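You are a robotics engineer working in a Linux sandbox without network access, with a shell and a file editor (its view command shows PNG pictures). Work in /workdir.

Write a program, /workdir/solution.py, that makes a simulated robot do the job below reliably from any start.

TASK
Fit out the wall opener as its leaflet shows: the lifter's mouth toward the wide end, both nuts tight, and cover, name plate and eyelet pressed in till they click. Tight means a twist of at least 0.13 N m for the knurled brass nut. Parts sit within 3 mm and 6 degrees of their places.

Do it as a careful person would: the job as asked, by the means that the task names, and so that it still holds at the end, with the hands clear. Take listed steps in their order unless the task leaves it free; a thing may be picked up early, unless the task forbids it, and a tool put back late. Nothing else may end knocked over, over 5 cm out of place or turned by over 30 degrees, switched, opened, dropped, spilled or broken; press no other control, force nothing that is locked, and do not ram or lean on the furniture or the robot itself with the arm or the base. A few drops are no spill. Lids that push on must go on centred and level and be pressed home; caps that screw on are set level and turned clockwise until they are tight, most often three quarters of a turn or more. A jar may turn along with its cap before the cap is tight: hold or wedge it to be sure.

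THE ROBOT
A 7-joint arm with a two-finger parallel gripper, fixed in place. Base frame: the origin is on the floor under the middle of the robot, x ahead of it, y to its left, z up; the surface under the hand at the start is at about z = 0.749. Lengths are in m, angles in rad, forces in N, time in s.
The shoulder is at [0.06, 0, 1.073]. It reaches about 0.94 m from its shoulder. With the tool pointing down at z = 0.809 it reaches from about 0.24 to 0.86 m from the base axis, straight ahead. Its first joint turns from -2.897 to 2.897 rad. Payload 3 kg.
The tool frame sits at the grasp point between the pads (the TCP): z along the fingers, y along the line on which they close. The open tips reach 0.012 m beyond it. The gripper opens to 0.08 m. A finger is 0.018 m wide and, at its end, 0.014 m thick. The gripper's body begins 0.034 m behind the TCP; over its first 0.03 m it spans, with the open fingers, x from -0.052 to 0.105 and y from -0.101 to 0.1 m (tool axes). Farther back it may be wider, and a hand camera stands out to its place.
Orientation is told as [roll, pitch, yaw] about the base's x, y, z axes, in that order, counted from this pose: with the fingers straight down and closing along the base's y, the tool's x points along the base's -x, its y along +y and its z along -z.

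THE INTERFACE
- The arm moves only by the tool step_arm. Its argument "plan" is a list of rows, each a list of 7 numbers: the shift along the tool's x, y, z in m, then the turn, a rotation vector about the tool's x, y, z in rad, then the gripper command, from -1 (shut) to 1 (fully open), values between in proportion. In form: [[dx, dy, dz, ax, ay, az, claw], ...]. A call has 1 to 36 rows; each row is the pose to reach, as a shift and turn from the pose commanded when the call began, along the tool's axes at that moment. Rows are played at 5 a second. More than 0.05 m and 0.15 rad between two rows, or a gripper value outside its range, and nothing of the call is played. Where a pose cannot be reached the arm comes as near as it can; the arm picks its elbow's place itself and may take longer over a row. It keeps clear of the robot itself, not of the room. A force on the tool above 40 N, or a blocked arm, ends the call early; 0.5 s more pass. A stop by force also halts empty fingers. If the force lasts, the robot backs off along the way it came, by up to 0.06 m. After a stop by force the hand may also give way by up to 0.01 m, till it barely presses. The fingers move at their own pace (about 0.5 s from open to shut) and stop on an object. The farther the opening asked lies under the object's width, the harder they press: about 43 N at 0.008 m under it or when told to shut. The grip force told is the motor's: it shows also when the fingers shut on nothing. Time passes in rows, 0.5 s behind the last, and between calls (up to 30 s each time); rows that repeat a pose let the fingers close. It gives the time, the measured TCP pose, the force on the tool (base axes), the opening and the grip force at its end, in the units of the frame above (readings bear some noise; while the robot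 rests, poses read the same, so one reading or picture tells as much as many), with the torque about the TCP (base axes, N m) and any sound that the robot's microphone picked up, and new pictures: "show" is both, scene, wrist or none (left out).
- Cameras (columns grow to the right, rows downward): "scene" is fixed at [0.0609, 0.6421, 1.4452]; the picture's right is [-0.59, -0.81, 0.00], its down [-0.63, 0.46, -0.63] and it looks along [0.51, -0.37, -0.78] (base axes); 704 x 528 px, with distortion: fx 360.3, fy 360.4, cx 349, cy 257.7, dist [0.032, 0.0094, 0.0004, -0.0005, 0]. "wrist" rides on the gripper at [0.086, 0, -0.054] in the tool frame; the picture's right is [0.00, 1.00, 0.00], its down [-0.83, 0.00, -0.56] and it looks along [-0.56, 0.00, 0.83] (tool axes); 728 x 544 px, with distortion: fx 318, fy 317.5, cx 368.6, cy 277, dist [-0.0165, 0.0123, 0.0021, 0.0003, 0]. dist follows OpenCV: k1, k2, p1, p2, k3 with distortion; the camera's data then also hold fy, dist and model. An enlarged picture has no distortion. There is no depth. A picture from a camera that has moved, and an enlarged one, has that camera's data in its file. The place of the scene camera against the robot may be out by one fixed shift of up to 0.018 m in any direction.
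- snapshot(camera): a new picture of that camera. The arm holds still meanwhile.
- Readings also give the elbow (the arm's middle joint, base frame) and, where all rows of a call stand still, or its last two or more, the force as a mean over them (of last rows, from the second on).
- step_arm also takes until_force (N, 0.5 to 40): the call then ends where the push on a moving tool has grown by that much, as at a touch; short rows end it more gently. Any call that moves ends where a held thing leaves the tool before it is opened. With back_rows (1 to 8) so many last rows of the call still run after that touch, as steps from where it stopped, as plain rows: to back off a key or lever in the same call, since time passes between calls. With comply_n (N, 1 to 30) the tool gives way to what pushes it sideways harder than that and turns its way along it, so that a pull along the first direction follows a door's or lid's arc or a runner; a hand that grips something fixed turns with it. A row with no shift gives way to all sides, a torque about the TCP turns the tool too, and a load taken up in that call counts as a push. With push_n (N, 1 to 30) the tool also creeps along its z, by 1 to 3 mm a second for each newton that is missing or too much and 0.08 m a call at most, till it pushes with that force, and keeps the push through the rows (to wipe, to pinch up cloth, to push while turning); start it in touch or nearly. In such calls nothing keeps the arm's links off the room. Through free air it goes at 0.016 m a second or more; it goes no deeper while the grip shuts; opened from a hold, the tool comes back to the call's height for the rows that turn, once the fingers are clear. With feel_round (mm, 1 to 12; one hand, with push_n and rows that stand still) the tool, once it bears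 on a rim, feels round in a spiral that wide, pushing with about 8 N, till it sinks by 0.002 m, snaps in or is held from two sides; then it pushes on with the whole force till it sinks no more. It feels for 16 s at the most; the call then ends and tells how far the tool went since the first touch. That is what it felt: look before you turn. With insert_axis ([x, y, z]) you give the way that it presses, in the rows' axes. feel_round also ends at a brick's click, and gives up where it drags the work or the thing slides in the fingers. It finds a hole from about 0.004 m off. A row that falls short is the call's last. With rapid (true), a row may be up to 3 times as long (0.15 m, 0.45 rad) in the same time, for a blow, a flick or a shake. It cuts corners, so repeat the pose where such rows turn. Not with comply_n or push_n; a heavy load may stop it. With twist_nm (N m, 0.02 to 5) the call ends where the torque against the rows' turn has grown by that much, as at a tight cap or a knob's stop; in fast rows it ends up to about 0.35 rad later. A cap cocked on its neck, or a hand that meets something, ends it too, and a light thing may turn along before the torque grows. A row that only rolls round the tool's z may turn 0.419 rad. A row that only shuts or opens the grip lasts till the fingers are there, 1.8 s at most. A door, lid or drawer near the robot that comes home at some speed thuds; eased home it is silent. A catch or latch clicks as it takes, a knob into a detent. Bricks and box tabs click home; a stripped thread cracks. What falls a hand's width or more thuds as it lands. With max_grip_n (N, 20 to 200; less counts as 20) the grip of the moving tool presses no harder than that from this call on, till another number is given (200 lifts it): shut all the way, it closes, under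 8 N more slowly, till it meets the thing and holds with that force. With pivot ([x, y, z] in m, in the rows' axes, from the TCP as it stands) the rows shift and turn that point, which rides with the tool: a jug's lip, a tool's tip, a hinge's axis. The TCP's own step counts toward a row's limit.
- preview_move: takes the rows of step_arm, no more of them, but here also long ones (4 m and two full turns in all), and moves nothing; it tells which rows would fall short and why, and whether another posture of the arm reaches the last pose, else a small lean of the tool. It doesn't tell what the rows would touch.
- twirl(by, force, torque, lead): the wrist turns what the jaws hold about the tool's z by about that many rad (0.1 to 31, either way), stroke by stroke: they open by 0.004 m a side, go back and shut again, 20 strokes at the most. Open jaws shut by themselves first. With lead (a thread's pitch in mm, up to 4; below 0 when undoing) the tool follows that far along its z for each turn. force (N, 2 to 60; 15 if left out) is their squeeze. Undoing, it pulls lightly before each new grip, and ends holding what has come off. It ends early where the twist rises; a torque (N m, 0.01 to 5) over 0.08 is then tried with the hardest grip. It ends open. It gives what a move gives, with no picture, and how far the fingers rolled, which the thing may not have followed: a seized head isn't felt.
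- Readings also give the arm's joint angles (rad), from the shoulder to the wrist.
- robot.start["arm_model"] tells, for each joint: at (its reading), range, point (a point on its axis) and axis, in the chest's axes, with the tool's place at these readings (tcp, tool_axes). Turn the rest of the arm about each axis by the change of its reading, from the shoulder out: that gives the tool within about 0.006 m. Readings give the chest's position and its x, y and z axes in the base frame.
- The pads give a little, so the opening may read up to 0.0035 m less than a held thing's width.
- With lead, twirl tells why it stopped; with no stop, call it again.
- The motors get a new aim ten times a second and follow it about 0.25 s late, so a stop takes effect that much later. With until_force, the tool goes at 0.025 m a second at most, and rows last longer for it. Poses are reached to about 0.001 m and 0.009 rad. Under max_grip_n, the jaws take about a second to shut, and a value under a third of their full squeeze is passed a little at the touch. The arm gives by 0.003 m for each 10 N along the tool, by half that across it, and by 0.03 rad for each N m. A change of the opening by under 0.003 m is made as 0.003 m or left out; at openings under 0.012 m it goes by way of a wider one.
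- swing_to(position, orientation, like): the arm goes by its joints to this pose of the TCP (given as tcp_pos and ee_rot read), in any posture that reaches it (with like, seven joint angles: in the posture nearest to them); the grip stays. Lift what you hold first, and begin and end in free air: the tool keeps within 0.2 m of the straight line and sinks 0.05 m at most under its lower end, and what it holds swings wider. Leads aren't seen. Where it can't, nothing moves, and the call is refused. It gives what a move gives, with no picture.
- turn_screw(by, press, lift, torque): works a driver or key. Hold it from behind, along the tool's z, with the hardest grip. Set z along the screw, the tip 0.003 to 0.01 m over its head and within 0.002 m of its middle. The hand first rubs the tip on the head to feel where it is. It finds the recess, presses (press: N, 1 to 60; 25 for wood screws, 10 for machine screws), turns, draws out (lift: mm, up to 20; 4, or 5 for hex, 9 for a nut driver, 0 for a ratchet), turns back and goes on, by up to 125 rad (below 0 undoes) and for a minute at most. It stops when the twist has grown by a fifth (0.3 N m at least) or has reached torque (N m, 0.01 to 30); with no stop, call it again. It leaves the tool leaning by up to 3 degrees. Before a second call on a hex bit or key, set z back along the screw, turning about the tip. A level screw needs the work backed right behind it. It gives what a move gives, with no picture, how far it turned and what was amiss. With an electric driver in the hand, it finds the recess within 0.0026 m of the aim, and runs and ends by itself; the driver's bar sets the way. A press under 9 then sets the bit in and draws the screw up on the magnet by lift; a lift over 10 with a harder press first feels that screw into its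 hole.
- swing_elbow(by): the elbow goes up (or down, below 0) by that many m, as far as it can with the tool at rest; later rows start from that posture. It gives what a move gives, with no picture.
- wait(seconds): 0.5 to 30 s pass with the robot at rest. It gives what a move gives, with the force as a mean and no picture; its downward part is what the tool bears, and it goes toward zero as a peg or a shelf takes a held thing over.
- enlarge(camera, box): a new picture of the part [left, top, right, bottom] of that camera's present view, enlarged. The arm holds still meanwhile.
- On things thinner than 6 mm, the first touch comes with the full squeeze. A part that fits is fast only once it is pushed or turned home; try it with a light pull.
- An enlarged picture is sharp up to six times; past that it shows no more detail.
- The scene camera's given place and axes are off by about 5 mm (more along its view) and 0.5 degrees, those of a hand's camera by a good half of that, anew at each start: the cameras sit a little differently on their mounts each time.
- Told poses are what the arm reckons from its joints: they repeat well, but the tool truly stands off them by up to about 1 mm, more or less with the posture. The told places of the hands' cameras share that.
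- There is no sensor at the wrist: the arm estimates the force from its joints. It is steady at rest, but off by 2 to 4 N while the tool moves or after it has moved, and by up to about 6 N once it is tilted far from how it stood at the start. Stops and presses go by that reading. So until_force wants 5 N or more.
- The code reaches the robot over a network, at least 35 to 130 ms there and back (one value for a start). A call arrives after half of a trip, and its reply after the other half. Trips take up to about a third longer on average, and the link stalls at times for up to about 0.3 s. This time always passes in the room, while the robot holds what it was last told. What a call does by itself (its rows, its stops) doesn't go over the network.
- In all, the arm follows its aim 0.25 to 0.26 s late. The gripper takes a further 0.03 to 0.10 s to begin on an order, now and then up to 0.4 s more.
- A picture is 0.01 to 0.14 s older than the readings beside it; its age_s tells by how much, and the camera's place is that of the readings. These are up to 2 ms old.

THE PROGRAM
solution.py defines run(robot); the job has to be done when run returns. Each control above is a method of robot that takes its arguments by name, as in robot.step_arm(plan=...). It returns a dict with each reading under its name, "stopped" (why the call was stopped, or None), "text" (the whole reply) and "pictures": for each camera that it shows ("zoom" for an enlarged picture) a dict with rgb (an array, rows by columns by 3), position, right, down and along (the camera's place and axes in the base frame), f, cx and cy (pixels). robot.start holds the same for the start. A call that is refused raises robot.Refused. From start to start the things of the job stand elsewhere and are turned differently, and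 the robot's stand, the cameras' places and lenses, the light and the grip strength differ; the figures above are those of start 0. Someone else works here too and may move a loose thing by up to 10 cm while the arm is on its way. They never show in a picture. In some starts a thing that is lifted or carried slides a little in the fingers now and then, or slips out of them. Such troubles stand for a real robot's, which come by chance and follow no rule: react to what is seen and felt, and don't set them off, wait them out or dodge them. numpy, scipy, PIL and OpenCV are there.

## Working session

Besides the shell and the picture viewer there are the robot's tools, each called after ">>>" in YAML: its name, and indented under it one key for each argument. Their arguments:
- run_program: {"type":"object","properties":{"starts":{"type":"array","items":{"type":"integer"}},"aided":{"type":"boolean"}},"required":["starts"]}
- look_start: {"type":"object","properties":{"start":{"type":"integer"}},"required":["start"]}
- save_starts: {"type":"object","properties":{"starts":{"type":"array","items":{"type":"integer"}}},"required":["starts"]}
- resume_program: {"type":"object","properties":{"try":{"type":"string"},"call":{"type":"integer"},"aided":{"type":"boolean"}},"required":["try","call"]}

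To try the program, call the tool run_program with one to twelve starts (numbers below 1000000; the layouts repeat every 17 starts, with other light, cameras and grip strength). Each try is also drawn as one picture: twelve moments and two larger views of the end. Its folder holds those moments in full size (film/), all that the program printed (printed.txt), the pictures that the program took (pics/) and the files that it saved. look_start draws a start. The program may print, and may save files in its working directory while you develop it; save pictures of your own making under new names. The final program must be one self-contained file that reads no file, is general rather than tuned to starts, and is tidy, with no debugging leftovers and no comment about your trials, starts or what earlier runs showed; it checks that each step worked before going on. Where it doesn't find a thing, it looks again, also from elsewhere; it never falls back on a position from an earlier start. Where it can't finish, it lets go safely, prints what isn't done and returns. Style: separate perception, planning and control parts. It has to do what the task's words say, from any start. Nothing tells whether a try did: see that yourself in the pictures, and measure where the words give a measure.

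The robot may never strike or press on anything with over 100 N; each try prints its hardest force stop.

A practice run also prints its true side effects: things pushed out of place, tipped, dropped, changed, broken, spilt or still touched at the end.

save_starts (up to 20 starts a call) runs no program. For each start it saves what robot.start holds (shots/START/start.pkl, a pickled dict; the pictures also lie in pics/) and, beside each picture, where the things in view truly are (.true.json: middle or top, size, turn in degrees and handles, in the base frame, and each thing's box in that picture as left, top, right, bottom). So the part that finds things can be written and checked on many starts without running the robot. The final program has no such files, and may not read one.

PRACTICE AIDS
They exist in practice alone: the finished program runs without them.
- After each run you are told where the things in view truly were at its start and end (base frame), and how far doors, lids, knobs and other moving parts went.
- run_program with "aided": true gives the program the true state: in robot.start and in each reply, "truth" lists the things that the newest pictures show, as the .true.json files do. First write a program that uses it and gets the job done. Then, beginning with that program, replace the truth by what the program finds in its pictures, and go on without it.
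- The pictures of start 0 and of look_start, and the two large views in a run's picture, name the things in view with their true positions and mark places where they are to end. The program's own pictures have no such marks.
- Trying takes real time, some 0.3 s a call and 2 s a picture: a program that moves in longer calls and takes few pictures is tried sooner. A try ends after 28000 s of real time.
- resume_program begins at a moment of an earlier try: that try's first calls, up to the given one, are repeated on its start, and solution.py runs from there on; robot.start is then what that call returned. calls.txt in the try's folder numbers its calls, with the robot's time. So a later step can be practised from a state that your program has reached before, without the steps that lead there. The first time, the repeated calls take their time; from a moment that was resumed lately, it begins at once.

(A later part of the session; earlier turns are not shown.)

```bash
cd /workdir && ls src tmp | head -150 && wc -l src/*.py && cat src/q_job.py
```

```text
src:
a_geometry.py
b_models.py
c_view.py
d_scan.py
e_stereo.py
f_parts.py
g_eyes.py
h_bench.py
m_kinematics.py
n_terrain.py
o_planner.py
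p_arm.py
q_job.py

tmp:
a.png
b.png
ba.py
ba1.pkl
base.py
brief.sh
dev.py
dims.py
dims2.py
dims3.py
docstring.txt
e1.py
e2.py
e3.py
ed.py
ends.py
final_031.py
final_041.py
gauge.py
geo.py
grid.py
held.pkl
lib.py
m0.png
m1.png
m2.png
mk_small.py
mont.py
o.png
outl.py
res1.py
run1.py
run2.py
run3.py
run_survey.py
short.py
short1.py
small
spy.py
src_022
src_024
src_027
src_030
src_041
survey.py
t1.py
t10.py
t11.py
t12.py
t13.py
t14.py
t15.py
t2.py
t20.py
t21.py
t22.py
t3.py
t30.py
t31.py
t32.py
t33.py
t34.py
t35.py
t36.py
t4.py
t40.py
t41.py
t42.py
t43.py
t44.py
t45.py
t5.py
t50.py
t51.py
t52.py
t53.py
t54.py
t55.py
t56.py
t57.py
t58.py
t59.py
t6.py
t60.py
t61.py
t62.py
t7.py
t8.py
t9.py
tidy1.py
unused.py
v.py
vandal.py
   188 src/a_geometry.py
   141 src/b_models.py
   180 src/c_view.py
    24 src/d_scan.py
    48 src/e_stereo.py
   226 src/f_parts.py
    51 src/g_eyes.py
   183 src/h_bench.py
   113 src/m_kinematics.py
    80 src/n_terrain.py
   315 src/o_planner.py
   118 src/p_arm.py
   495 src/q_job.py
  2162 total


# ======================================================================================
# The job
# ======================================================================================

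class Fitter:
    """Carries out the leaflet's steps.

    `kind`, `grip` and `held` tell what is in the fingers, how, and its pose in the hand's frame;
    `upset` are the kinds of parts that may no longer stand upright;
    `dragged` tells how the last part was dislodged."""

    STATIONS = [(0.2, -0.11), (0.0, -0.11), (-0.2, -0.11)]
    EYE_HEIGHT, SAFE_HEIGHT, HOVER = 0.38, 0.2, 0.04
    TOUCH, PRESSES, NUT_SQUEEZE = 7, (18, 32), 35
    PLAIN, FAIR = 0.58, 0.44
    ATTEMPTS = 9

    def __init__(self, robot):
        self.arm = Arm(robot)
        self.eyes = Eyes(robot, self.arm)
        self.bench = Bench()
        self.kind = self.grip = self.held = None
        self.upset = set()
        self.dragged = False

    def planner(self, target=None):
        return Planner(self.arm.kinematics, self.bench.terrain(target))

    # ---- Looking around ----

    def travel(self, goal):
        """Take the empty hand to a pose over the top of everything."""
        arm, safe = self.arm, self.bench.table() + self.SAFE_HEIGHT
        if arm.pose[2, 3] < safe - 5 * MM:
            arm.move(raised(arm.pose, safe - arm.pose[2, 3]), 0.04)
        above = raised(goal, max(0.0, safe - goal[2, 3]))
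        arrived = arm.swing(above) or arm.move(above)
        if not arrived or (goal[2, 3] < safe and not arm.move(goal, 0.04)):
            raise Setback("the arm did not get to its place")

    def look_from(self, point, pitch, winding):
        """Aim the camera at a point, with the hand turned by these degrees; tells whether it can."""
        kinematics = self.arm.kinematics
        hand = pose_of(yaw=kinematics.azimuth(pose_of(point)) + winding * DEG, pitch=pitch * DEG)
        hand[:3, 3] = point - apply(hand @ self.eyes.mount, (0, 0, self.EYE_HEIGHT))
        if kinematics.slack(hand) < 0.03 or kinematics.posture(hand) is None:
            return False
        self.travel(hand)
        if self.arm.opening < FULL_OPENING - MM:
            self.arm.set_opening(FULL_OPENING)
        return True

    def overlook(self, point):
        """Put the camera high over a point; tells whether it can."""
        return any(self.look_from(point, pitch, winding)
                   for pitch in (34, 24, 12, 0) for winding in (0, 180, 90, -90))

    def stations(self, tried=0):
        """Points along the front of the jig to look down on, a little elsewhere at each further try."""
        aside = 0.02 * np.array([np.cos(2.4 * tried), np.sin(2.4 * tried)]) * (tried > 0)
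        return [apply(self.bench.plaque, (*(station + aside), -PLAQUE_HEIGHT)) for station in self.STATIONS]

    def find_plaque(self, tried):
        """Find the plaque with the scene camera and, after a miss, also by looking all over the bench."""
        views = [self.eyes.scene()]
        for bearing in np.arange(-70, 71, 35) * DEG if tried else []:
            if self.overlook(np.array([0.6 * np.cos(bearing), 0.6 * np.sin(bearing), self.bench.table()])):
                views.append(self.eyes.snapshot())
        self.bench.guess_plaque(views[tried % 2:])
        for station in self.stations(tried):
            if self.overlook(station) and self.eyes.calibrate():
                break
        self.survey(tried)

    def survey(self, tried):
        """Measure the plaque, the parts and all that stands near them, by three views from each station."""
        arm, bench, shots = self.arm, self.bench, []
        for station in self.stations(tried):
            if self.overlook(station):
                centre = arm.aim
                shots.append([self.eyes.snapshot(bench.fitted())])
                for bearing in arm.kinematics.azimuth(centre) + np.array([135, -135]) * DEG:
                    arm.move(shifted(centre, 0.035 * np.array([np.cos(bearing), np.sin(bearing), 0])))
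                    shots[-1].append(self.eyes.snapshot(bench.fitted()))
        views = sum(shots, [])
        correction = bench.measure_plaque(views, inverse(self.eyes.mount)[:3, 3]) if views else None
        if correction is None:
            raise Setback("the plaque is not in sight")
        self.eyes.mount = self.eyes.mount @ correction
        for view in views:
            view.pose = view.pose @ correction
        middles = sorted(views[::3], key=lambda view: flat_distance(view.pose, bench.plaque))
        bench.note_standing(shots, [sighting for view in middles for sighting in bench.note_parts(view)])

    def lookouts(self, kind):
        """Points over which to look for a part: where it was last seen, and then all the stations."""
        known = [other for other in self.bench.loose if other.kind is kind]
        known.sort(key=lambda other: -other.score)
        return [other.pose[:3, 3] for other in known[:2]] + self.stations()

    def locate(self, seat):
        """Find a loose part for a seat; one that may have been upset is first studied from all sides."""
        searches, points = [self.find_standing, self.find_lying], self.lookouts(seat.kind)
        self.bench.doubtful = []
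        for search in searches[::-1] if seat.kind in self.upset else searches:
            found = search(seat, points)
            if found:
                return found
        if self.bench.doubtful and seat.kind in self.upset:
            self.dislodge(max(self.bench.doubtful, key=lambda sighting: sighting.score))
        raise Setback(f"no {seat.kind.name} can be made out")

    def find_standing(self, seat, points):
        """Look over the points for a part that plainly stands upright."""
        for _ in filter(self.overlook, points):
            for sighting in self.bench.note_parts(self.eyes.snapshot(self.bench.fitted())):
                found = sighting.kind is seat.kind and self.inspect(sighting, 5 * MM, self.PLAIN)
                if found:
                    return found
        return None

    def find_lying(self, seat, points):
        """Look over the points for a part that may lie in any way."""
        studied = []
        for point in filter(self.overlook, points):
            view = self.eyes.snapshot()
            self.bench.note_parts(view)
            for place in self.bench.suspects(view, seat.kind, point):
                if all(np.linalg.norm(place - other) > 10 * MM for other in studied):
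                    studied.append(place)
                    found = self.study(seat, place + seat.kind.middle)
                    if found:
                        return found
        return None

    def inspect(self, sighting, span, least):
        """Take a close look for a standing part within the span of where it was seen."""
        view = self.eyes.zoom(sighting.middle, sighting.kind.radius + span + 8 * MM, self.bench.fitted())
        return self.bench.confirm(view, sighting, span, least)

    def study(self, seat, middle):
        """Look at a point from above and from three sides for a part that may lie in any way."""
        views, radius = [], seat.kind.radius + 25 * MM
        if self.overlook(middle):
            views.append(self.eyes.zoom(middle, radius, self.bench.fitted()))
        for side in (120, 0, -120):
            if any(self.look_from(middle, pitch, side + turn)
                   for pitch, turn in itertools.product((-4, 6, 16), (0, -25, 25, -50, 50, -70, 70))):
                views.append(self.eyes.zoom(middle, radius, self.bench.fitted()))
        return self.bench.identify(views, seat, middle, self.FAIR) if len(views) > 2 else None

    # ---- Taking and carrying ----

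    def take(self, seat):
        """Grip the part for a seat; returns its transfer and whether that ends at the seat."""
        bench, kind = self.bench, seat.kind
        sighting = self.locate(seat)
        if sighting.tumbled:
            transfer = self.planner(sighting).righting(kind, bench.plaque, sighting.pose)
            if transfer.place is None:
                self.dislodge(sighting)
                raise Setback(f"the tumbled {kind.name} cannot be reached")
            log('PLAN right', seat.name, transfer.grip, round(transfer.cost, 1), 'lean', round(np.arcsin(-transfer.pick[2, 0]) / DEG), round(np.arcsin(-transfer.place[2, 0]) / DEG), 'tilt', round(tilt_of(sighting.pose) / DEG), round(tilt_of(transfer.place @ inverse(transfer.pick) @ sighting.pose) / DEG))  #DEV
            self.hover_over(transfer.pick, transfer.grip.opening)
            self.grasp(sighting, transfer.grip, transfer.pick)
            return transfer, False
        for _ in range(3):
            transfer, direct = self.planner(sighting).next_transfer(seat, bench.plaque, sighting.pose)
            if transfer.grip is None:
                self.dislodge(sighting)
                raise Setback(f"the {kind.name} cannot be reached")
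            log('PLAN', seat.name, direct, transfer.grip, round(transfer.cost, 1), 'lean', round(np.arcsin(-transfer.pick[2, 0]) / DEG))  #DEV
            self.hover_over(transfer.pick, transfer.grip.opening)
            planned, sighting = sighting, self.inspect(sighting, 12 * MM, self.FAIR)
            if sighting is None:
                raise Setback(f"the {kind.name} is no longer where it was")
            change = sighting.pose @ inverse(planned.pose)
            if flat_distance(sighting.pose, planned.pose) < 5 * MM and abs(yaw_of(change)) < 5 * DEG:
                self.grasp(sighting, transfer.grip, change @ transfer.pick)
                return transfer, direct
        raise Setback(f"the {kind.name} does not stay in its place")

    def grasp(self, sighting, grip, pick):
        arm, kind = self.arm, sighting.kind
        depth = np.ptp(apply(sighting.pose, kind.corners)[:, 2]) + 3 * MM
        arm.move(raised(pick, depth), 0.01)
        if arm.push(depth, 9) and arm.pose[2, 3] > pick[2, 3] + 2.5 * MM:
            raise Setback(f"the fingers met something beside the {kind.name}")
        arm.relax()
        arm.set_opening(0.0)
        if abs(arm.gap - grip.width + 1.5 * MM) > (7 if sighting.tumbled else 3.5) * MM:
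            arm.set_opening(grip.opening)
            raise Setback(f"the fingers did not close on the {kind.name}")
        self.kind, self.grip = kind, replace(grip, width=min(grip.width, arm.gap + 2 * MM))
        self.held = inverse(raised(pick, arm.pose[2, 3] - pick[2, 3])) @ sighting.pose
        self.bench.forget(sighting)

    def dislodge(self, sighting):
        """Move a part that cannot be gripped as it lies toward free ground with the shut fingers:
        by turns they drag on its top and push it from behind."""
        arm, bench, kind = self.arm, self.bench, sighting.kind
        corners = apply(sighting.pose, kind.corners)
        top = np.r_[sighting.middle[:2], corners[:, 2].max() + 1 * MM]
        shift = self.planner(sighting).way_out(kind, bench.plaque, top)
        log('PRINT dislodge', kind.name, top.round(3), shift.round(3), self.dragged)  #DEV
        bench.forget(sighting)
        bench.note_left(kind, shifted(sighting.pose, shift))
        planner, self.dragged = self.planner(), not self.dragged
        if self.dragged:
            self.hover_over(planner.fingertips_at(top), 0.0)
            if arm.push(self.HOVER + top[2] - bench.table(), 6):
                arm.bear_down(path(arm.aim, shifted(arm.aim, shift), 0.0, 2.5 * MM), 5)
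        else:
            back = -unit(shift) * (((top - corners) @ unit(shift)).max() + 18 * MM)
            self.hover_over(planner.fingertips_at(np.r_[(top + back)[:2], top[2] + 15 * MM]), 0.0)
            poses = planner.skim(arm.aim, shift - back)
            if not arm.push(arm.aim[2, 3] - poses[0][2, 3], 6):
                arm.play(poses, until_force=15)

    def check_hold(self):
        if self.arm.gap < self.grip.width - 6 * MM:
            self.bench.note_left(self.kind, self.arm.pose @ self.held)
            self.held = None
            raise Setback(f"the {self.kind.name} slipped out of the fingers")

    def held_height(self):
        """How high the held part's underside is over the plaque's top."""
        return self.bench.height(self.arm.pose @ self.held)

    def carry(self, goal):
        """Lift the held part as little as will do and take it to the hand pose `goal`."""
        arm = self.arm
        load = apply(self.held, np.vstack([solid.points for solid in self.kind.shape.solids]))
        route = self.planner().route(arm.aim, goal, arm.turn_to(goal), self.grip.width, load)
        up, down = path(arm.aim, route[0], 0.0, 0.015), path(route[-1], goal, 0.0, 0.015)
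        arrived = arm.play(up + route + down + [goal])
        self.check_hold()
        if not arrived:
            raise Setback(f"the arm was stopped while it carried the {self.kind.name}")

    def let_go(self, opening):
        self.arm.relax()
        self.arm.set_opening(opening)
        self.held = None
        self.arm.rise(self.HOVER)

    def set_down(self, drop):
        """Lower the held part by `drop` at most, till it stands, and leave it there."""
        self.arm.push(drop, 6)
        self.check_hold()
        self.bench.note_left(self.kind, self.arm.pose @ self.held)
        self.let_go(self.grip.opening)

    def park(self, place):
        """Stand the held part on the bench at the hand pose `place`."""
        self.carry(raised(place, 12 * MM))
        self.set_down(14 * MM)

    def free_hand(self):
        """Put down whatever is held, on a free spot if one can be reached, and lift the hand clear."""
        arm, plaque = self.arm, self.bench.plaque
        with contextlib.suppress(Setback):
            if self.held is not None:
                place = self.planner().parking(self.kind, plaque, arm.pose, self.held, self.grip.opening)
                if place is not None:
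                    self.park(place)
        with contextlib.suppress(Setback):
            if self.held is not None:
                self.set_down(self.held_height() + PLAQUE_HEIGHT + 2 * MM)
            self.let_go(arm.gap + 7 * MM if arm.opening < arm.gap - 2 * MM else arm.opening)

    # ---- Seating ----

    def line_up(self, seat):
        """Bring the held part to hover over its seat, by pictures that show both."""
        arm, bench, kind = self.arm, self.bench, seat.kind
        hover = max(seat.mouth, 0) + Planner.HEADROOM
        for _ in range(5):
            part = arm.pose @ self.held
            radius = max(55 * MM, kind.radius + 15 * MM)
            view = self.eyes.zoom(apply(part, (0, 0, -6 * MM)), radius, bench.fitted())
            part, support = find_held(view, kind, arm.pose, part)
            if support < 0.45 or not bench.follow_plaque(view, (kind.shape, part)):
                raise Setback(f"the {kind.name} and its seat cannot be made out")
            self.held = inverse(arm.pose) @ part
            goal = seat.pose(bench.plaque, hover)
            spins = np.array([0, -8, 8, -20, 20, -40, 40]) * DEG
            yaws = yaw_of(part) + spins if kind.is_round else [yaw_of(goal)]
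            goals = [pose_of(goal[:3, 3], yaw) @ inverse(self.held) for yaw in yaws]
            miss = twist_of(inverse(goals[0]) @ arm.pose)
            near = np.linalg.norm(miss[:3]) < 3.5 * MM and np.abs(miss[3:]).max() < 3 * DEG
            planner = None if near else self.planner()
            goal = next((goal for goal in goals
                         if near or planner.allows(raised(goal, seat.mouth - hover), self.grip.width)), None)
            if goal is None:
                raise Setback(f"the {kind.name} has slid too far in the fingers")
            arm.move(goal, 0.01)
            self.check_hold()
            if near:
                return
        raise Setback(f"the {kind.name} does not stay put in the fingers")

    def enter(self, seat):
        """Lower the held part into its seat, feeling round for the way in where it meets the rim."""
        arm, kind = self.arm, seat.kind
        end = seat.mouth if kind is MAGNET else seat.home - 4 * MM
        inside = seat.mouth + {MAGNET: 2, NUT: 0.5}.get(kind, -2.5) * MM
        for _ in range(3):
            self.line_up(seat)
            arm.push(self.held_height() - end, self.TOUCH)
            log('depth', round(self.held_height() * 1e3, 1), int(arm.clicked))  #DEV
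            at_rim = -3 * MM < self.held_height() - seat.mouth < 2.5 * MM
            felt = at_rim and not arm.clicked and kind is not MAGNET and arm.feel_round(9)
            log('felt', felt, round(self.held_height() * 1e3, 1), int(arm.clicked)) if at_rim else 0  #DEV
            self.check_hold()
            if felt or arm.clicked or self.held_height() < inside:
                return
            arm.rise(max(seat.mouth, 0) + Planner.HEADROOM - self.held_height(), 0.01)
            self.check_hold()
        raise Setback(f"the {seat.name} did not go into its seat")

    def press(self):
        """Press down, harder each time, till a click has been heard."""
        for force in self.PRESSES:
            if not self.arm.clicked:
                self.arm.push(22 * MM, force)
                log('pressed', force, round(self.arm.pose[2, 3] * 1e3, 1), int(self.arm.clicked))  #DEV

    def place(self, seat):
        """Fetch a seat's part, by way of a new grip where that is needed, and put it in."""
        arm = self.arm
        arm.clicked = False
        for _ in range(5):
            transfer, direct = self.take(seat)
            if direct:
                break
            self.park(transfer.place)
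        else:
            raise Setback(f"no grip was found that can seat the {seat.name}")
        hover = max(seat.mouth, 0) + Planner.HEADROOM
        self.carry(raised(transfer.place, hover - self.bench.height(transfer.place @ self.held)))
        self.enter(seat)
        if seat.clicks:
            self.press()
        elif seat.kind is LIFTER:
            arm.push(max(0.0, self.held_height()) + 6 * MM, 12)
        elif seat.kind is NUT:
            axis = pose_of((arm.aim @ self.held)[:3, 3])
            arm.turn_about(axis, self.planner().free_turn(arm.aim, axis))
        self.let_go(STROKE_OPENING if seat.kind is NUT else self.grip.opening)

    # ---- Checking and finishing ----

    def examine(self, seat):
        """The pose of the part in the seat under the hand, or None if the seat is empty."""
        bench, kind = self.bench, seat.kind
        middle = seat.pose(bench.plaque, seat.home + kind.height / 2)[:3, 3]
        view = self.eyes.zoom(middle, max(60 * MM, kind.radius + 25 * MM), bench.fitted())
        if not bench.follow_plaque(view, (kind.shape, seat.pose(bench.plaque, seat.home))):
            raise Setback("the plaque is not where it was")
        return bench.find_at(view, seat)

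    def hover_over(self, hand, opening):
        """Take the empty hand to hover over a planned pose."""
        if hand is None:
            raise Setback("the hand cannot get there")
        self.travel(raised(hand, self.HOVER))
        self.arm.set_opening(opening)

    def poke(self, seat):
        """Press the part in a seat down with the tips of the shut fingers."""
        arm = self.arm
        self.hover_over(self.planner().fingertips_on(seat, self.bench.plaque), 0.0)
        arm.push(self.HOVER + 4 * MM, self.TOUCH)
        if seat.clicks:
            self.press()
        else:
            arm.feel_round(9)
        arm.rise(self.HOVER)
        arm.set_opening(2 * seat.kind.inner_radius + 20 * MM)

    def run_down(self, axis, stroke, height):
        """Turn a nut down from a height over its home; tells whether it was then felt to be tight.

        The fingers squeeze so that they slip on the knurl at two to three times the twist asked for.
        The arm's sense of twist is noisy, so it has to stop several strokes; and as such a
        stop jerks the nut back a little, plain strokes come last."""
        arm = self.arm

        def turn(height, **options):
            start = raised(stroke.start, max(height, 0.0))
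            if not arm.regrip(start, axis, self.NUT_SQUEEZE) or arm.gap < 15 * MM:
                raise Setback("the fingers lost the nut")
            arm.turn_about(axis, stroke.angle, **options)

        for level in np.arange(height, -NUT_PITCH, -NUT_PITCH * stroke.angle / (2 * np.pi)):
            turn(level)
        twist, stops = float(np.clip(0.007 * arm.squeeze, 0.15, 0.25)), []
        for _ in range(round(4 * np.pi / stroke.angle)):
            turn(0.0, twist_nm=twist)
            stops.append("torque" in arm.stopped)
            log('test', int(stops[-1]))  #DEV
            if sum(stops[-3:]) == 3 or sum(stops) == 5:
                turn(0.0)
                turn(0.0)
                return True
        return False

    def tighten(self, seat):
        """Take hold of the nut on a stud and turn it till it is tight."""
        arm, bench = self.arm, self.bench
        planned = seat.pose(bench.plaque, seat.home)
        stroke = self.planner().best_stroke(planned)
        self.hover_over(stroke and stroke.start, STROKE_OPENING)
        nut = self.examine(seat)
        if nut is None:
            raise Setback(f"the {seat.name} is not on its stud")
        axis = seat.pose(bench.plaque, seat.home)
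        start = axis @ inverse(planned) @ stroke.start
        left = np.clip(bench.height(nut) - seat.home, 0, 7 * MM)
        arm.move(raised(start, left + 16 * MM), 0.01)
        if arm.push(16 * MM, 9):
            raise Setback(f"the fingers met something beside the {seat.name}")
        tight = self.run_down(axis, replace(stroke, start=start), left)
        self.let_go(STROKE_OPENING)
        if not tight:
            raise Setback(f"the {seat.name} did not come tight")

    def take_out(self, seat, part):
        """Lift out a part that lies in its seat upside down, and leave it on the bench to be turned over."""
        planner, kind = self.planner(), seat.kind
        transfer = planner.transfer(kind, planner.holder(kind, part), planner.seater(seat, self.bench.plaque))
        self.hover_over(transfer.pick, transfer.grip and transfer.grip.opening)
        self.grasp(Sighting(kind, part), transfer.grip, transfer.pick)
        self.free_hand()
        self.bench.tops[kind] = -UP

    def fit(self, seat, tried):
        """One attempt at a step of the leaflet, going on from what earlier attempts have left."""
        arm, bench, part = self.arm, self.bench, None
        if tried % 3 == 2:
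            self.survey(tried)
        if tried:
            self.upset.add(seat.kind)
            self.hover_over(self.planner().fingertips_on(seat, bench.plaque), FULL_OPENING)
            part = self.examine(seat)
        if part is None or (tried > 2 and not bench.is_inside(seat, part)):
            self.place(seat)
            part = self.examine(seat)
        if seat.clicks and arm.clicked:
            return
        if part is None:
            raise Setback(f"the {seat.name} is not in its seat")
        if seat.kind is NUT:
            self.tighten(seat)
        elif seat.clicks or not bench.is_home(seat, part):
            self.poke(seat)
        else:
            return
        part = self.examine(seat)
        if seat.clicks and arm.clicked:
            return
        if part is None or not bench.is_home(seat, part):
            raise Setback(f"the {seat.name} is not all the way home")
        if seat.clicks:
            if tried and not seat.kind.shows_top:
                self.take_out(seat, part)
            raise Setback(f"the {seat.name} did not click")

    def persist(self, step, *arguments):
        """Try a step till it works, freeing the hand after each setback; tells whether it did."""
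        for tried in range(self.ATTEMPTS):
            try:
                step(*arguments, tried)
                return True
            except (Setback, self.arm.robot.Refused, np.linalg.LinAlgError) as setback:
                print(f"Setback: {setback}.")
                self.free_hand()
        return False


def run(robot):
    fitter = Fitter(robot)
    if fitter.persist(fitter.find_plaque):
        for seat in LEAFLET:
            if not fitter.persist(fitter.fit, seat):
                break
            fitter.bench.seated.append(seat)
    with contextlib.suppress(Setback):
        fitter.overlook(fitter.bench.plaque[:3, 3])
        fitter.eyes.snapshot()  #DEV
    left = [seat.name for seat in LEAFLET if seat not in fitter.bench.seated]
    print(f"Not done: {', '.join(left)}." if left else "The wall opener is fitted out.")
```

```bash
cd /workdir && cat src/g_eyes.py src/h_bench.py
```

```text
AIM_ERROR = 0.3 * DEG


class Eyes:
    """Takes pictures with the hand camera, whose place on the hand it checks against the fingers."""

    def __init__(self, robot, arm):
        self.robot, self.arm = robot, arm
        self.lens = robot.start["pictures"]["wrist"]
        self.told_mount = self.mount = inverse(arm.pose) @ told_pose(self.lens)
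        self.mount_support = 0.0

    def view(self, picture, blockers):
        hand = self.arm.pose
        return View(picture, hand @ self.mount, [(finger_shape(self.arm.gap), hand), *blockers])

    def scene(self):
        picture = self.robot.snapshot(camera="scene")["pictures"]["scene"]
        return View(picture, told_pose(picture))

    def snapshot(self, blockers=()):
        return self.view(self.robot.snapshot(camera="wrist")["pictures"]["wrist"], blockers)

    def enlarged(self, points):
        """An enlarged picture that takes in these points."""
        whole = View(self.lens, self.arm.pose @ self.mount)
        size = np.array(whole.rgb.shape[1::-1])
        pixels = np.clip(whole.project(points), 0, size)
        half = size / 2 * np.clip((np.ptp(pixels, axis=0) / size).max(), 1 / 6, 1)
        middle = np.clip((pixels.min(0) + pixels.max(0)) / 2, half, size - half)
        box = np.r_[middle - half, middle + half].round().astype(int).tolist()
        return self.robot.enlarge(camera="wrist", box=box)["pictures"]["zoom"]

    def zoom(self, centre, radius, blockers=()):
        around = radius * np.vstack([np.eye(3), -np.eye(3)]) @ (self.arm.pose @ self.mount)[:3, :3].T
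        return self.view(self.enlarged(centre + around[[0, 1, 3, 4]]), blockers)

    def calibrate(self):
        """Find the camera's place on the hand from the open fingers; tells whether they were clear to see."""
        marks = FINGER_MARKS.rims[:, :3]
        picture = self.enlarged(apply(self.arm.pose, np.vstack([marks * 1.25, marks * 0.8])))
        view = View(picture, self.told_mount)
        shifts = shift_grid(np.eye(3), [7 * MM] * 3, 0.7 * MM)
        fingers, _ = search_pose(view, FINGER_MARKS, [np.eye(4)], shifts, 0.7 * MM)
        fingers, support = fit_pose([view], FINGER_MARKS, fingers, [2 * MM] * 3 + [AIM_ERROR] * 3)
        log('mount', (fingers[:3, 3] * 1e3).round(1), round(support, 2))  #DEV
        if support > max(self.mount_support, 0.4):
            self.mount, self.mount_support = inverse(fingers) @ self.told_mount, support
        return self.mount_support > 0.85


# ======================================================================================
# Perception: what is known of the workplace
# ======================================================================================

ROUGH_BENCH_HEIGHT = 0.741


class Bench:
    """The plaque, the parts and whatever else stands about.

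    `loose` are sightings of parts and `doubtful` poor ones; `seated` are the seats that are done;
    `standing` are points on other things; `left_at` and `tops` tell where a kind of part last left
    the fingers and which way its top then faced."""

    def __init__(self):
        self.plaque = pose_of((0, 0, ROUGH_BENCH_HEIGHT + PLAQUE_HEIGHT))
        self.colour = None
        self.standing = np.empty((0, 3))
        self.loose = []
        self.seated = []
        self.left_at, self.tops = {}, {}
        self.doubtful = []

    def table(self):
        return self.plaque[2, 3] - PLAQUE_HEIGHT

    def fitted(self):
        """The (shape, pose) pairs of the parts that are on the plaque."""
        return [(seat.kind.shape, seat.pose(self.plaque, seat.home)) for seat in self.seated]

    def guess_plaque(self, views):
        """Take the plaque's rough pose from the view that shows it best."""
        plane, yaws = pose_of((0, 0, self.plaque[2, 3])), np.arange(0, 360, 4) * DEG
        matches = [scan(view, PLAQUE.rims, plane, (-0.1, 1.0, -0.95, 0.95), 3 * MM, yaws) for view in views]
        log('guess', [(round(float(a), 2), b[:3, 3].round(3).tolist(), round(yaw_of(b) / DEG)) for a, b in matches])  #DEV
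        self.plaque = max(matches, key=lambda match: match[0])[1]

    def measure_plaque(self, views, pivot):
        """Find the plaque's pose from overhead views, and with it how the camera is turned about a pivot
        in its own frame. Returns that correction to the camera's pose, or None without a plaque."""
        def correction(values):
            return pose_of(pivot) @ twist_pose(np.r_[0, 0, 0, values[6:]]) @ pose_of(-pivot)

        def local(values, view):
            return inverse(view.pose @ correction(values)) @ pose @ twist_pose(values)

        nearest = min(views, key=lambda view: flat_distance(view.pose, self.plaque))
        poses = [self.plaque @ pose_of(yaw=yaw) for yaw in np.arange(-6, 7) * DEG]
        pose, _ = search_pose(nearest, PLAQUE, poses, shift_grid(np.eye(3)[:2], [0.07] * 2, 2 * MM), 2 * MM)
        values, support = fit_edges(views, PLAQUE, local, [5 * MM] * 3 + [0, 0, 0.03] + [AIM_ERROR] * 3,
                                    np.array([6, 4, 3, 2, 1.5, 1.2, 1]) * MM)
        log('plaque', (pose @ twist_pose(values))[:3, 3].round(4), round(yaw_of(pose @ twist_pose(values)) / DEG, 2), (values[6:] / DEG).round(2), round(support, 2))  #DEV
        if support < 0.45:
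            return None
        self.plaque = pose @ twist_pose(values)
        return correction(values)

    def follow_plaque(self, view, blocker):
        """Measure the plaque from close by, as it has play in its jig; tells whether it is there."""
        view.blockers.append(blocker)
        pose, support = fit_pose([view], PLAQUE, self.plaque, [1.5 * MM, 1.5 * MM, 0.3 * MM, 0, 0, 0.005],
                                 np.r_[3 * MM, 2 * MM, FINE_REACHES])
        view.blockers.pop()
        log('follow', (twist_of(inverse(self.plaque) @ pose) * 1e3).round(2), round(support, 2))  #DEV
        if support > 0.3:
            self.plaque = pose
        return support > 0.3

    def note_parts(self, view):
        """Bring the loose parts up to date with an overhead view; returns those seen in it."""
        colour = bench_colour(view, self.plaque)
        self.colour = self.colour if colour is None else colour
        kinds = dict.fromkeys(seat.kind for seat in LEAFLET if seat not in self.seated)
        seen = [sighting for sighting in find_parts(view, self.plaque, kinds, self.colour)
                if all(flat_distance(sighting.pose, pose) > 12 * MM for _, pose in self.fitted())]
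        log('seen', [(s.kind.name, s.pose[:3, 3].round(3).tolist(), round(float(s.score), 2)) for s in seen])  #DEV
        self.loose = seen + [old for old in self.loose if not in_full_view(view, old)
                             and not any(overlap(old, new) for new in seen)]
        return seen

    def forget(self, sighting):
        self.loose = [other for other in self.loose if other is not sighting]

    def accept(self, kind, match, least):
        """Match all kinds of this one's colour; returns the sighting if it wins with a good enough score."""
        found = [match(rival) for rival in KINDS if rival.colour == kind.colour]
        log('confirm', [(s.kind.name, s.pose[:3, 3].round(4).tolist(), round(yaw_of(s.pose) / DEG), round(tilt_of(s.pose) / DEG), round(float(s.edges), 2), round(float(s.colour), 2)) for s in found])  #DEV
        best = max(found, key=lambda sighting: sighting.close_score)
        keep('confirm', kind=best.kind.name, pose=best.pose, score=best.score, plaque=self.plaque)  #DEV
        if self.is_fitted(kind, best.middle):
            return None
        if best.close_score < least:
            near = (np.abs(apply(inverse(self.plaque), best.middle)[:2]) < (0.2, 0.28)).all()
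            self.doubtful += [best] * bool(near and best.tumbled and best.colour > 0.75)
            return None
        self.loose = [best] + [other for other in self.loose if not overlap(other, best)]
        return best if best.kind is kind else None

    def confirm(self, view, sighting, span, least):
        """The part as a close view shows it near an earlier sighting, or None if it is not there."""
        place = sighting.pose[:3, 3]
        self.forget(sighting)
        return self.accept(sighting.kind,
                           lambda kind: match_part(view, kind, place, span, 0.8 * MM, self.colour), least)

    def suspects(self, view, kind, point):
        """Places near a point where a view shows something of a part's colour, the nearest first.
        Last comes the place where the part was left, as tilted metal takes on other colours."""
        places = colour_places(view, self.plaque, kind, self.colour)
        places.sort(key=lambda place: np.linalg.norm(place - point))
        places += [self.left_at[kind]] if kind in self.left_at else []
        return [place for place in places
                if np.linalg.norm(place - point) < 0.2 and not self.is_fitted(kind, place)]

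    def identify(self, views, seat, middle, least):
        """The part for a seat, however it lies near a point, or None if it is not there to be taken."""
        keep('study', kind=seat.kind.name, middle=middle, count=len(views), plaque=self.plaque, colour=self.colour, seated=[s.name for s in self.seated])  #DEV
        sighting = self.accept(seat.kind, lambda kind: find_tumbled(views, kind, middle, self.colour), least)
        if sighting is None or self.is_inside(seat, sighting.pose):
            return None
        if not seat.kind.shows_top and sighting.pose[:3, 2] @ self.tops.get(seat.kind, UP) < 0:
            sighting.pose = sighting.pose @ pose_of(2 * seat.kind.middle, roll=np.pi)
        x, y, z = sighting.pose[:3, 3]
        ground = ground_height(self.plaque, (x, y, z))
        if tilt_of(sighting.pose) < 5 * DEG and abs(z - ground) < 3.5 * MM:
            sighting.pose, sighting.tumbled = pose_of((x, y, ground), yaw_of(sighting.pose)), False
        return sighting

    def note_left(self, kind, pose):
        """Note that a part left the fingers at this pose: where to look for it, and which way its top faced.
        One that was left nearly on edge and falls over is taken to have fallen top up."""
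        x, y, z = apply(pose, kind.middle)
        self.loose.append(Sighting(kind, pose_of((x, y, self.table()), yaw_of(pose))))
        self.left_at[kind] = np.array([x, y, ground_height(self.plaque, (x, y, z))])
        self.tops[kind] = pose[:3, 2] + 0.35 * UP

    def find_at(self, view, seat):
        """The pose of the part in a seat, as a close view shows it, or None if the seat is empty."""
        sighting = find_seated(view, seat, self.plaque, self.colour)
        keep('seated', seat=seat.name, pose=sighting.pose, score=sighting.score, plaque=self.plaque)  #DEV
        return sighting.pose if sighting.score > LIKELY else None

    def height(self, pose):
        """How high a pose is over the plaque's top."""
        return pose[2, 3] - self.plaque[2, 3]

    def is_fitted(self, kind, point):
        """Whether something of a kind's colour at this point is a part that is already on the plaque."""
        return any(flat_distance(pose_of(point), seat.pose(self.plaque, 0)) < 17 * MM
                   for seat in self.seated if seat.kind.colour == kind.colour)

    def is_inside(self, seat, pose):
        """Whether a part has entered its seat, so that pulling at it might lift the plaque."""
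        return (flat_distance(pose, seat.pose(self.plaque, 0)) < 4 * MM and tilt_of(pose) < 6 * DEG
                and self.height(pose) < seat.mouth - 1 * MM)

    def is_home(self, seat, pose):
        return self.height(pose) < seat.home + 2.5 * MM and tilt_of(pose) < 4 * DEG

    def note_standing(self, shots, sightings):
        """Map what is neither the jig nor a part, from groups of overhead views side by side."""
        points = np.vstack([standing_points(views, self.table()) for views in shots])
        points = without_ghosts(points, sum(shots, []), self.colour)
        local = apply(inverse(self.plaque), points)
        known = (np.abs(local[:, :2]) < (np.abs(JIG_OUTLINE).max(0) + 12) * MM).all(1)
        for sighting in sightings:
            offsets = points[:, :2] - sighting.pose[:2, 3]
            known |= np.linalg.norm(offsets, axis=1) < sighting.kind.radius + 10 * MM
        self.standing = points[~known | (points[:, 2] > self.table() + 60 * MM)]

    def terrain(self, target=None):
        """The height map. The part that is to be taken is left out, or has no margin if it is tumbled."""
        things = [(shape, pose, 1 * MM) for shape, pose in self.fitted()]
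        things += [(other.kind.shape, other.pose, 2 * MM) for other in self.loose
                   if other is not target and (other.tumbled or other.pose[2, 3] < self.table() + 5 * MM)]
        standing = self.standing
        if target is not None:
            offsets = standing - target.middle
            standing = standing[np.linalg.norm(offsets, axis=1) > target.kind.radius + 8 * MM]
            things += [(target.kind.shape, target.pose, 0.0)] * target.tumbled
        return Terrain(self.plaque, standing, things)
```

```bash
cd /workdir && ls runs/042_start122 runs/042_start122/pics | head -80; cat runs/042_start122/printed.txt; cat runs/042_start122/calls.txt | head -60; cat build.sh; cat tmp/short.py tmp/short1.py
```

```text
runs/042_start122:
calls.txt
film
film.png
pics
printed.txt
solution.py

runs/042_start122/pics:
000_scene.json
000_scene.png
000_wrist.json
000_wrist.png
001_scene.json
001_scene.png
004_zoom.json
004_zoom.png
007_zoom.json
007_zoom.png
009_zoom.json
009_zoom.png
012_wrist.json
012_wrist.png
014_wrist.json
014_wrist.png
016_wrist.json
016_wrist.png
019_wrist.json
019_wrist.png
021_wrist.json
021_wrist.png
023_wrist.json
023_wrist.png
025_wrist.json
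025_wrist.png
028_wrist.json
028_wrist.png
030_wrist.json
030_wrist.png
033_wrist.json
033_wrist.png
034_zoom.json
034_zoom.png
039_zoom.json
039_zoom.png
048_zoom.json
048_zoom.png
052_wrist.json
052_wrist.png
054_zoom.json
054_zoom.png
057_zoom.json
057_zoom.png
059_zoom.json
059_zoom.png
062_zoom.json
062_zoom.png
067_zoom.json
067_zoom.png
074_wrist.json
074_wrist.png
077_wrist.json
077_wrist.png
079_wrist.json
079_wrist.png
081_wrist.json
081_wrist.png
084_wrist.json
084_wrist.png
086_wrist.json
086_wrist.png
088_wrist.json
088_wrist.png
090_wrist.json
090_wrist.png
093_wrist.json
093_wrist.png
098_zoom.json
098_zoom.png
106_zoom.json
Setback: the magnet is no longer where it was.
Setback: the magnet is no longer where it was.
Setback: the plaque is not where it was.
Setback: the plaque is not where it was.
Setback: the plaque is not where it was.
Setback: the plaque is not where it was.
Setback: the plaque is not where it was.
Setback: the plaque is not where it was.
Setback: the plaque is not where it was.
Not done: magnet, cover, name plate, eyelet, lifter, first nut, second nut.
1 0.1 s snapshot
2 5.5 s swing_to
3 5.5 s enlarge
4 10.6 s swing_to
5 10.7 s enlarge
6 12.5 s swing_to
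7 12.6 s enlarge
8 17.6 s swing_to
9 17.7 s snapshot
10 18.9 s step_arm
11 18.9 s snapshot
12 20.1 s step_arm
13 20.2 s snapshot
14 25.2 s swing_to
15 25.3 s snapshot
16 26.5 s step_arm
17 26.5 s snapshot
18 27.7 s step_arm
19 27.8 s snapshot
20 29.6 s swing_to
21 29.6 s snapshot
22 30.9 s step_arm
23 30.9 s snapshot
24 32.2 s step_arm
25 32.3 s snapshot
26 50.6 s swing_to
27 50.6 s snapshot
28 52.5 s enlarge
29 60.2 s swing_to
30 61.8 s step_arm
31 63.1 s step_arm
32 63.2 s enlarge
33 64.3 s step_arm
34 65.6 s step_arm
35 68.0 s step_arm
36 72.5 s swing_to
37 73.9 s step_arm
38 75.0 s step_arm
39 75.1 s enlarge
40 76.6 s step_arm
41 78.6 s swing_to
42 78.7 s snapshot
43 81.3 s swing_to
44 81.4 s enlarge
45 85.3 s swing_to
46 85.4 s enlarge
47 89.3 s swing_to
48 89.4 s enlarge
49 94.6 s swing_to
50 94.6 s enlarge
51 107.2 s swing_to
52 108.8 s step_arm
53 110.2 s step_arm
54 110.2 s enlarge
55 111.3 s step_arm
56 112.6 s step_arm
57 114.0 s step_arm
58 117.2 s swing_to
59 118.9 s step_arm
60 119.0 s snapshot
#!/bin/bash
cd /workdir
cat src/[a-y]_*.py tmp/spy.py "$@" > solution.py
python -m py_compile solution.py && python -m pyflakes solution.py 2>/dev/null | head

_fit=Fitter.fit
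Fitter.fit=lambda self,seat,tried: _fit(self,seat,tried) if seat in LEAFLET[:3] else None

LEAFLET[:]=LEAFLET[:1]
```

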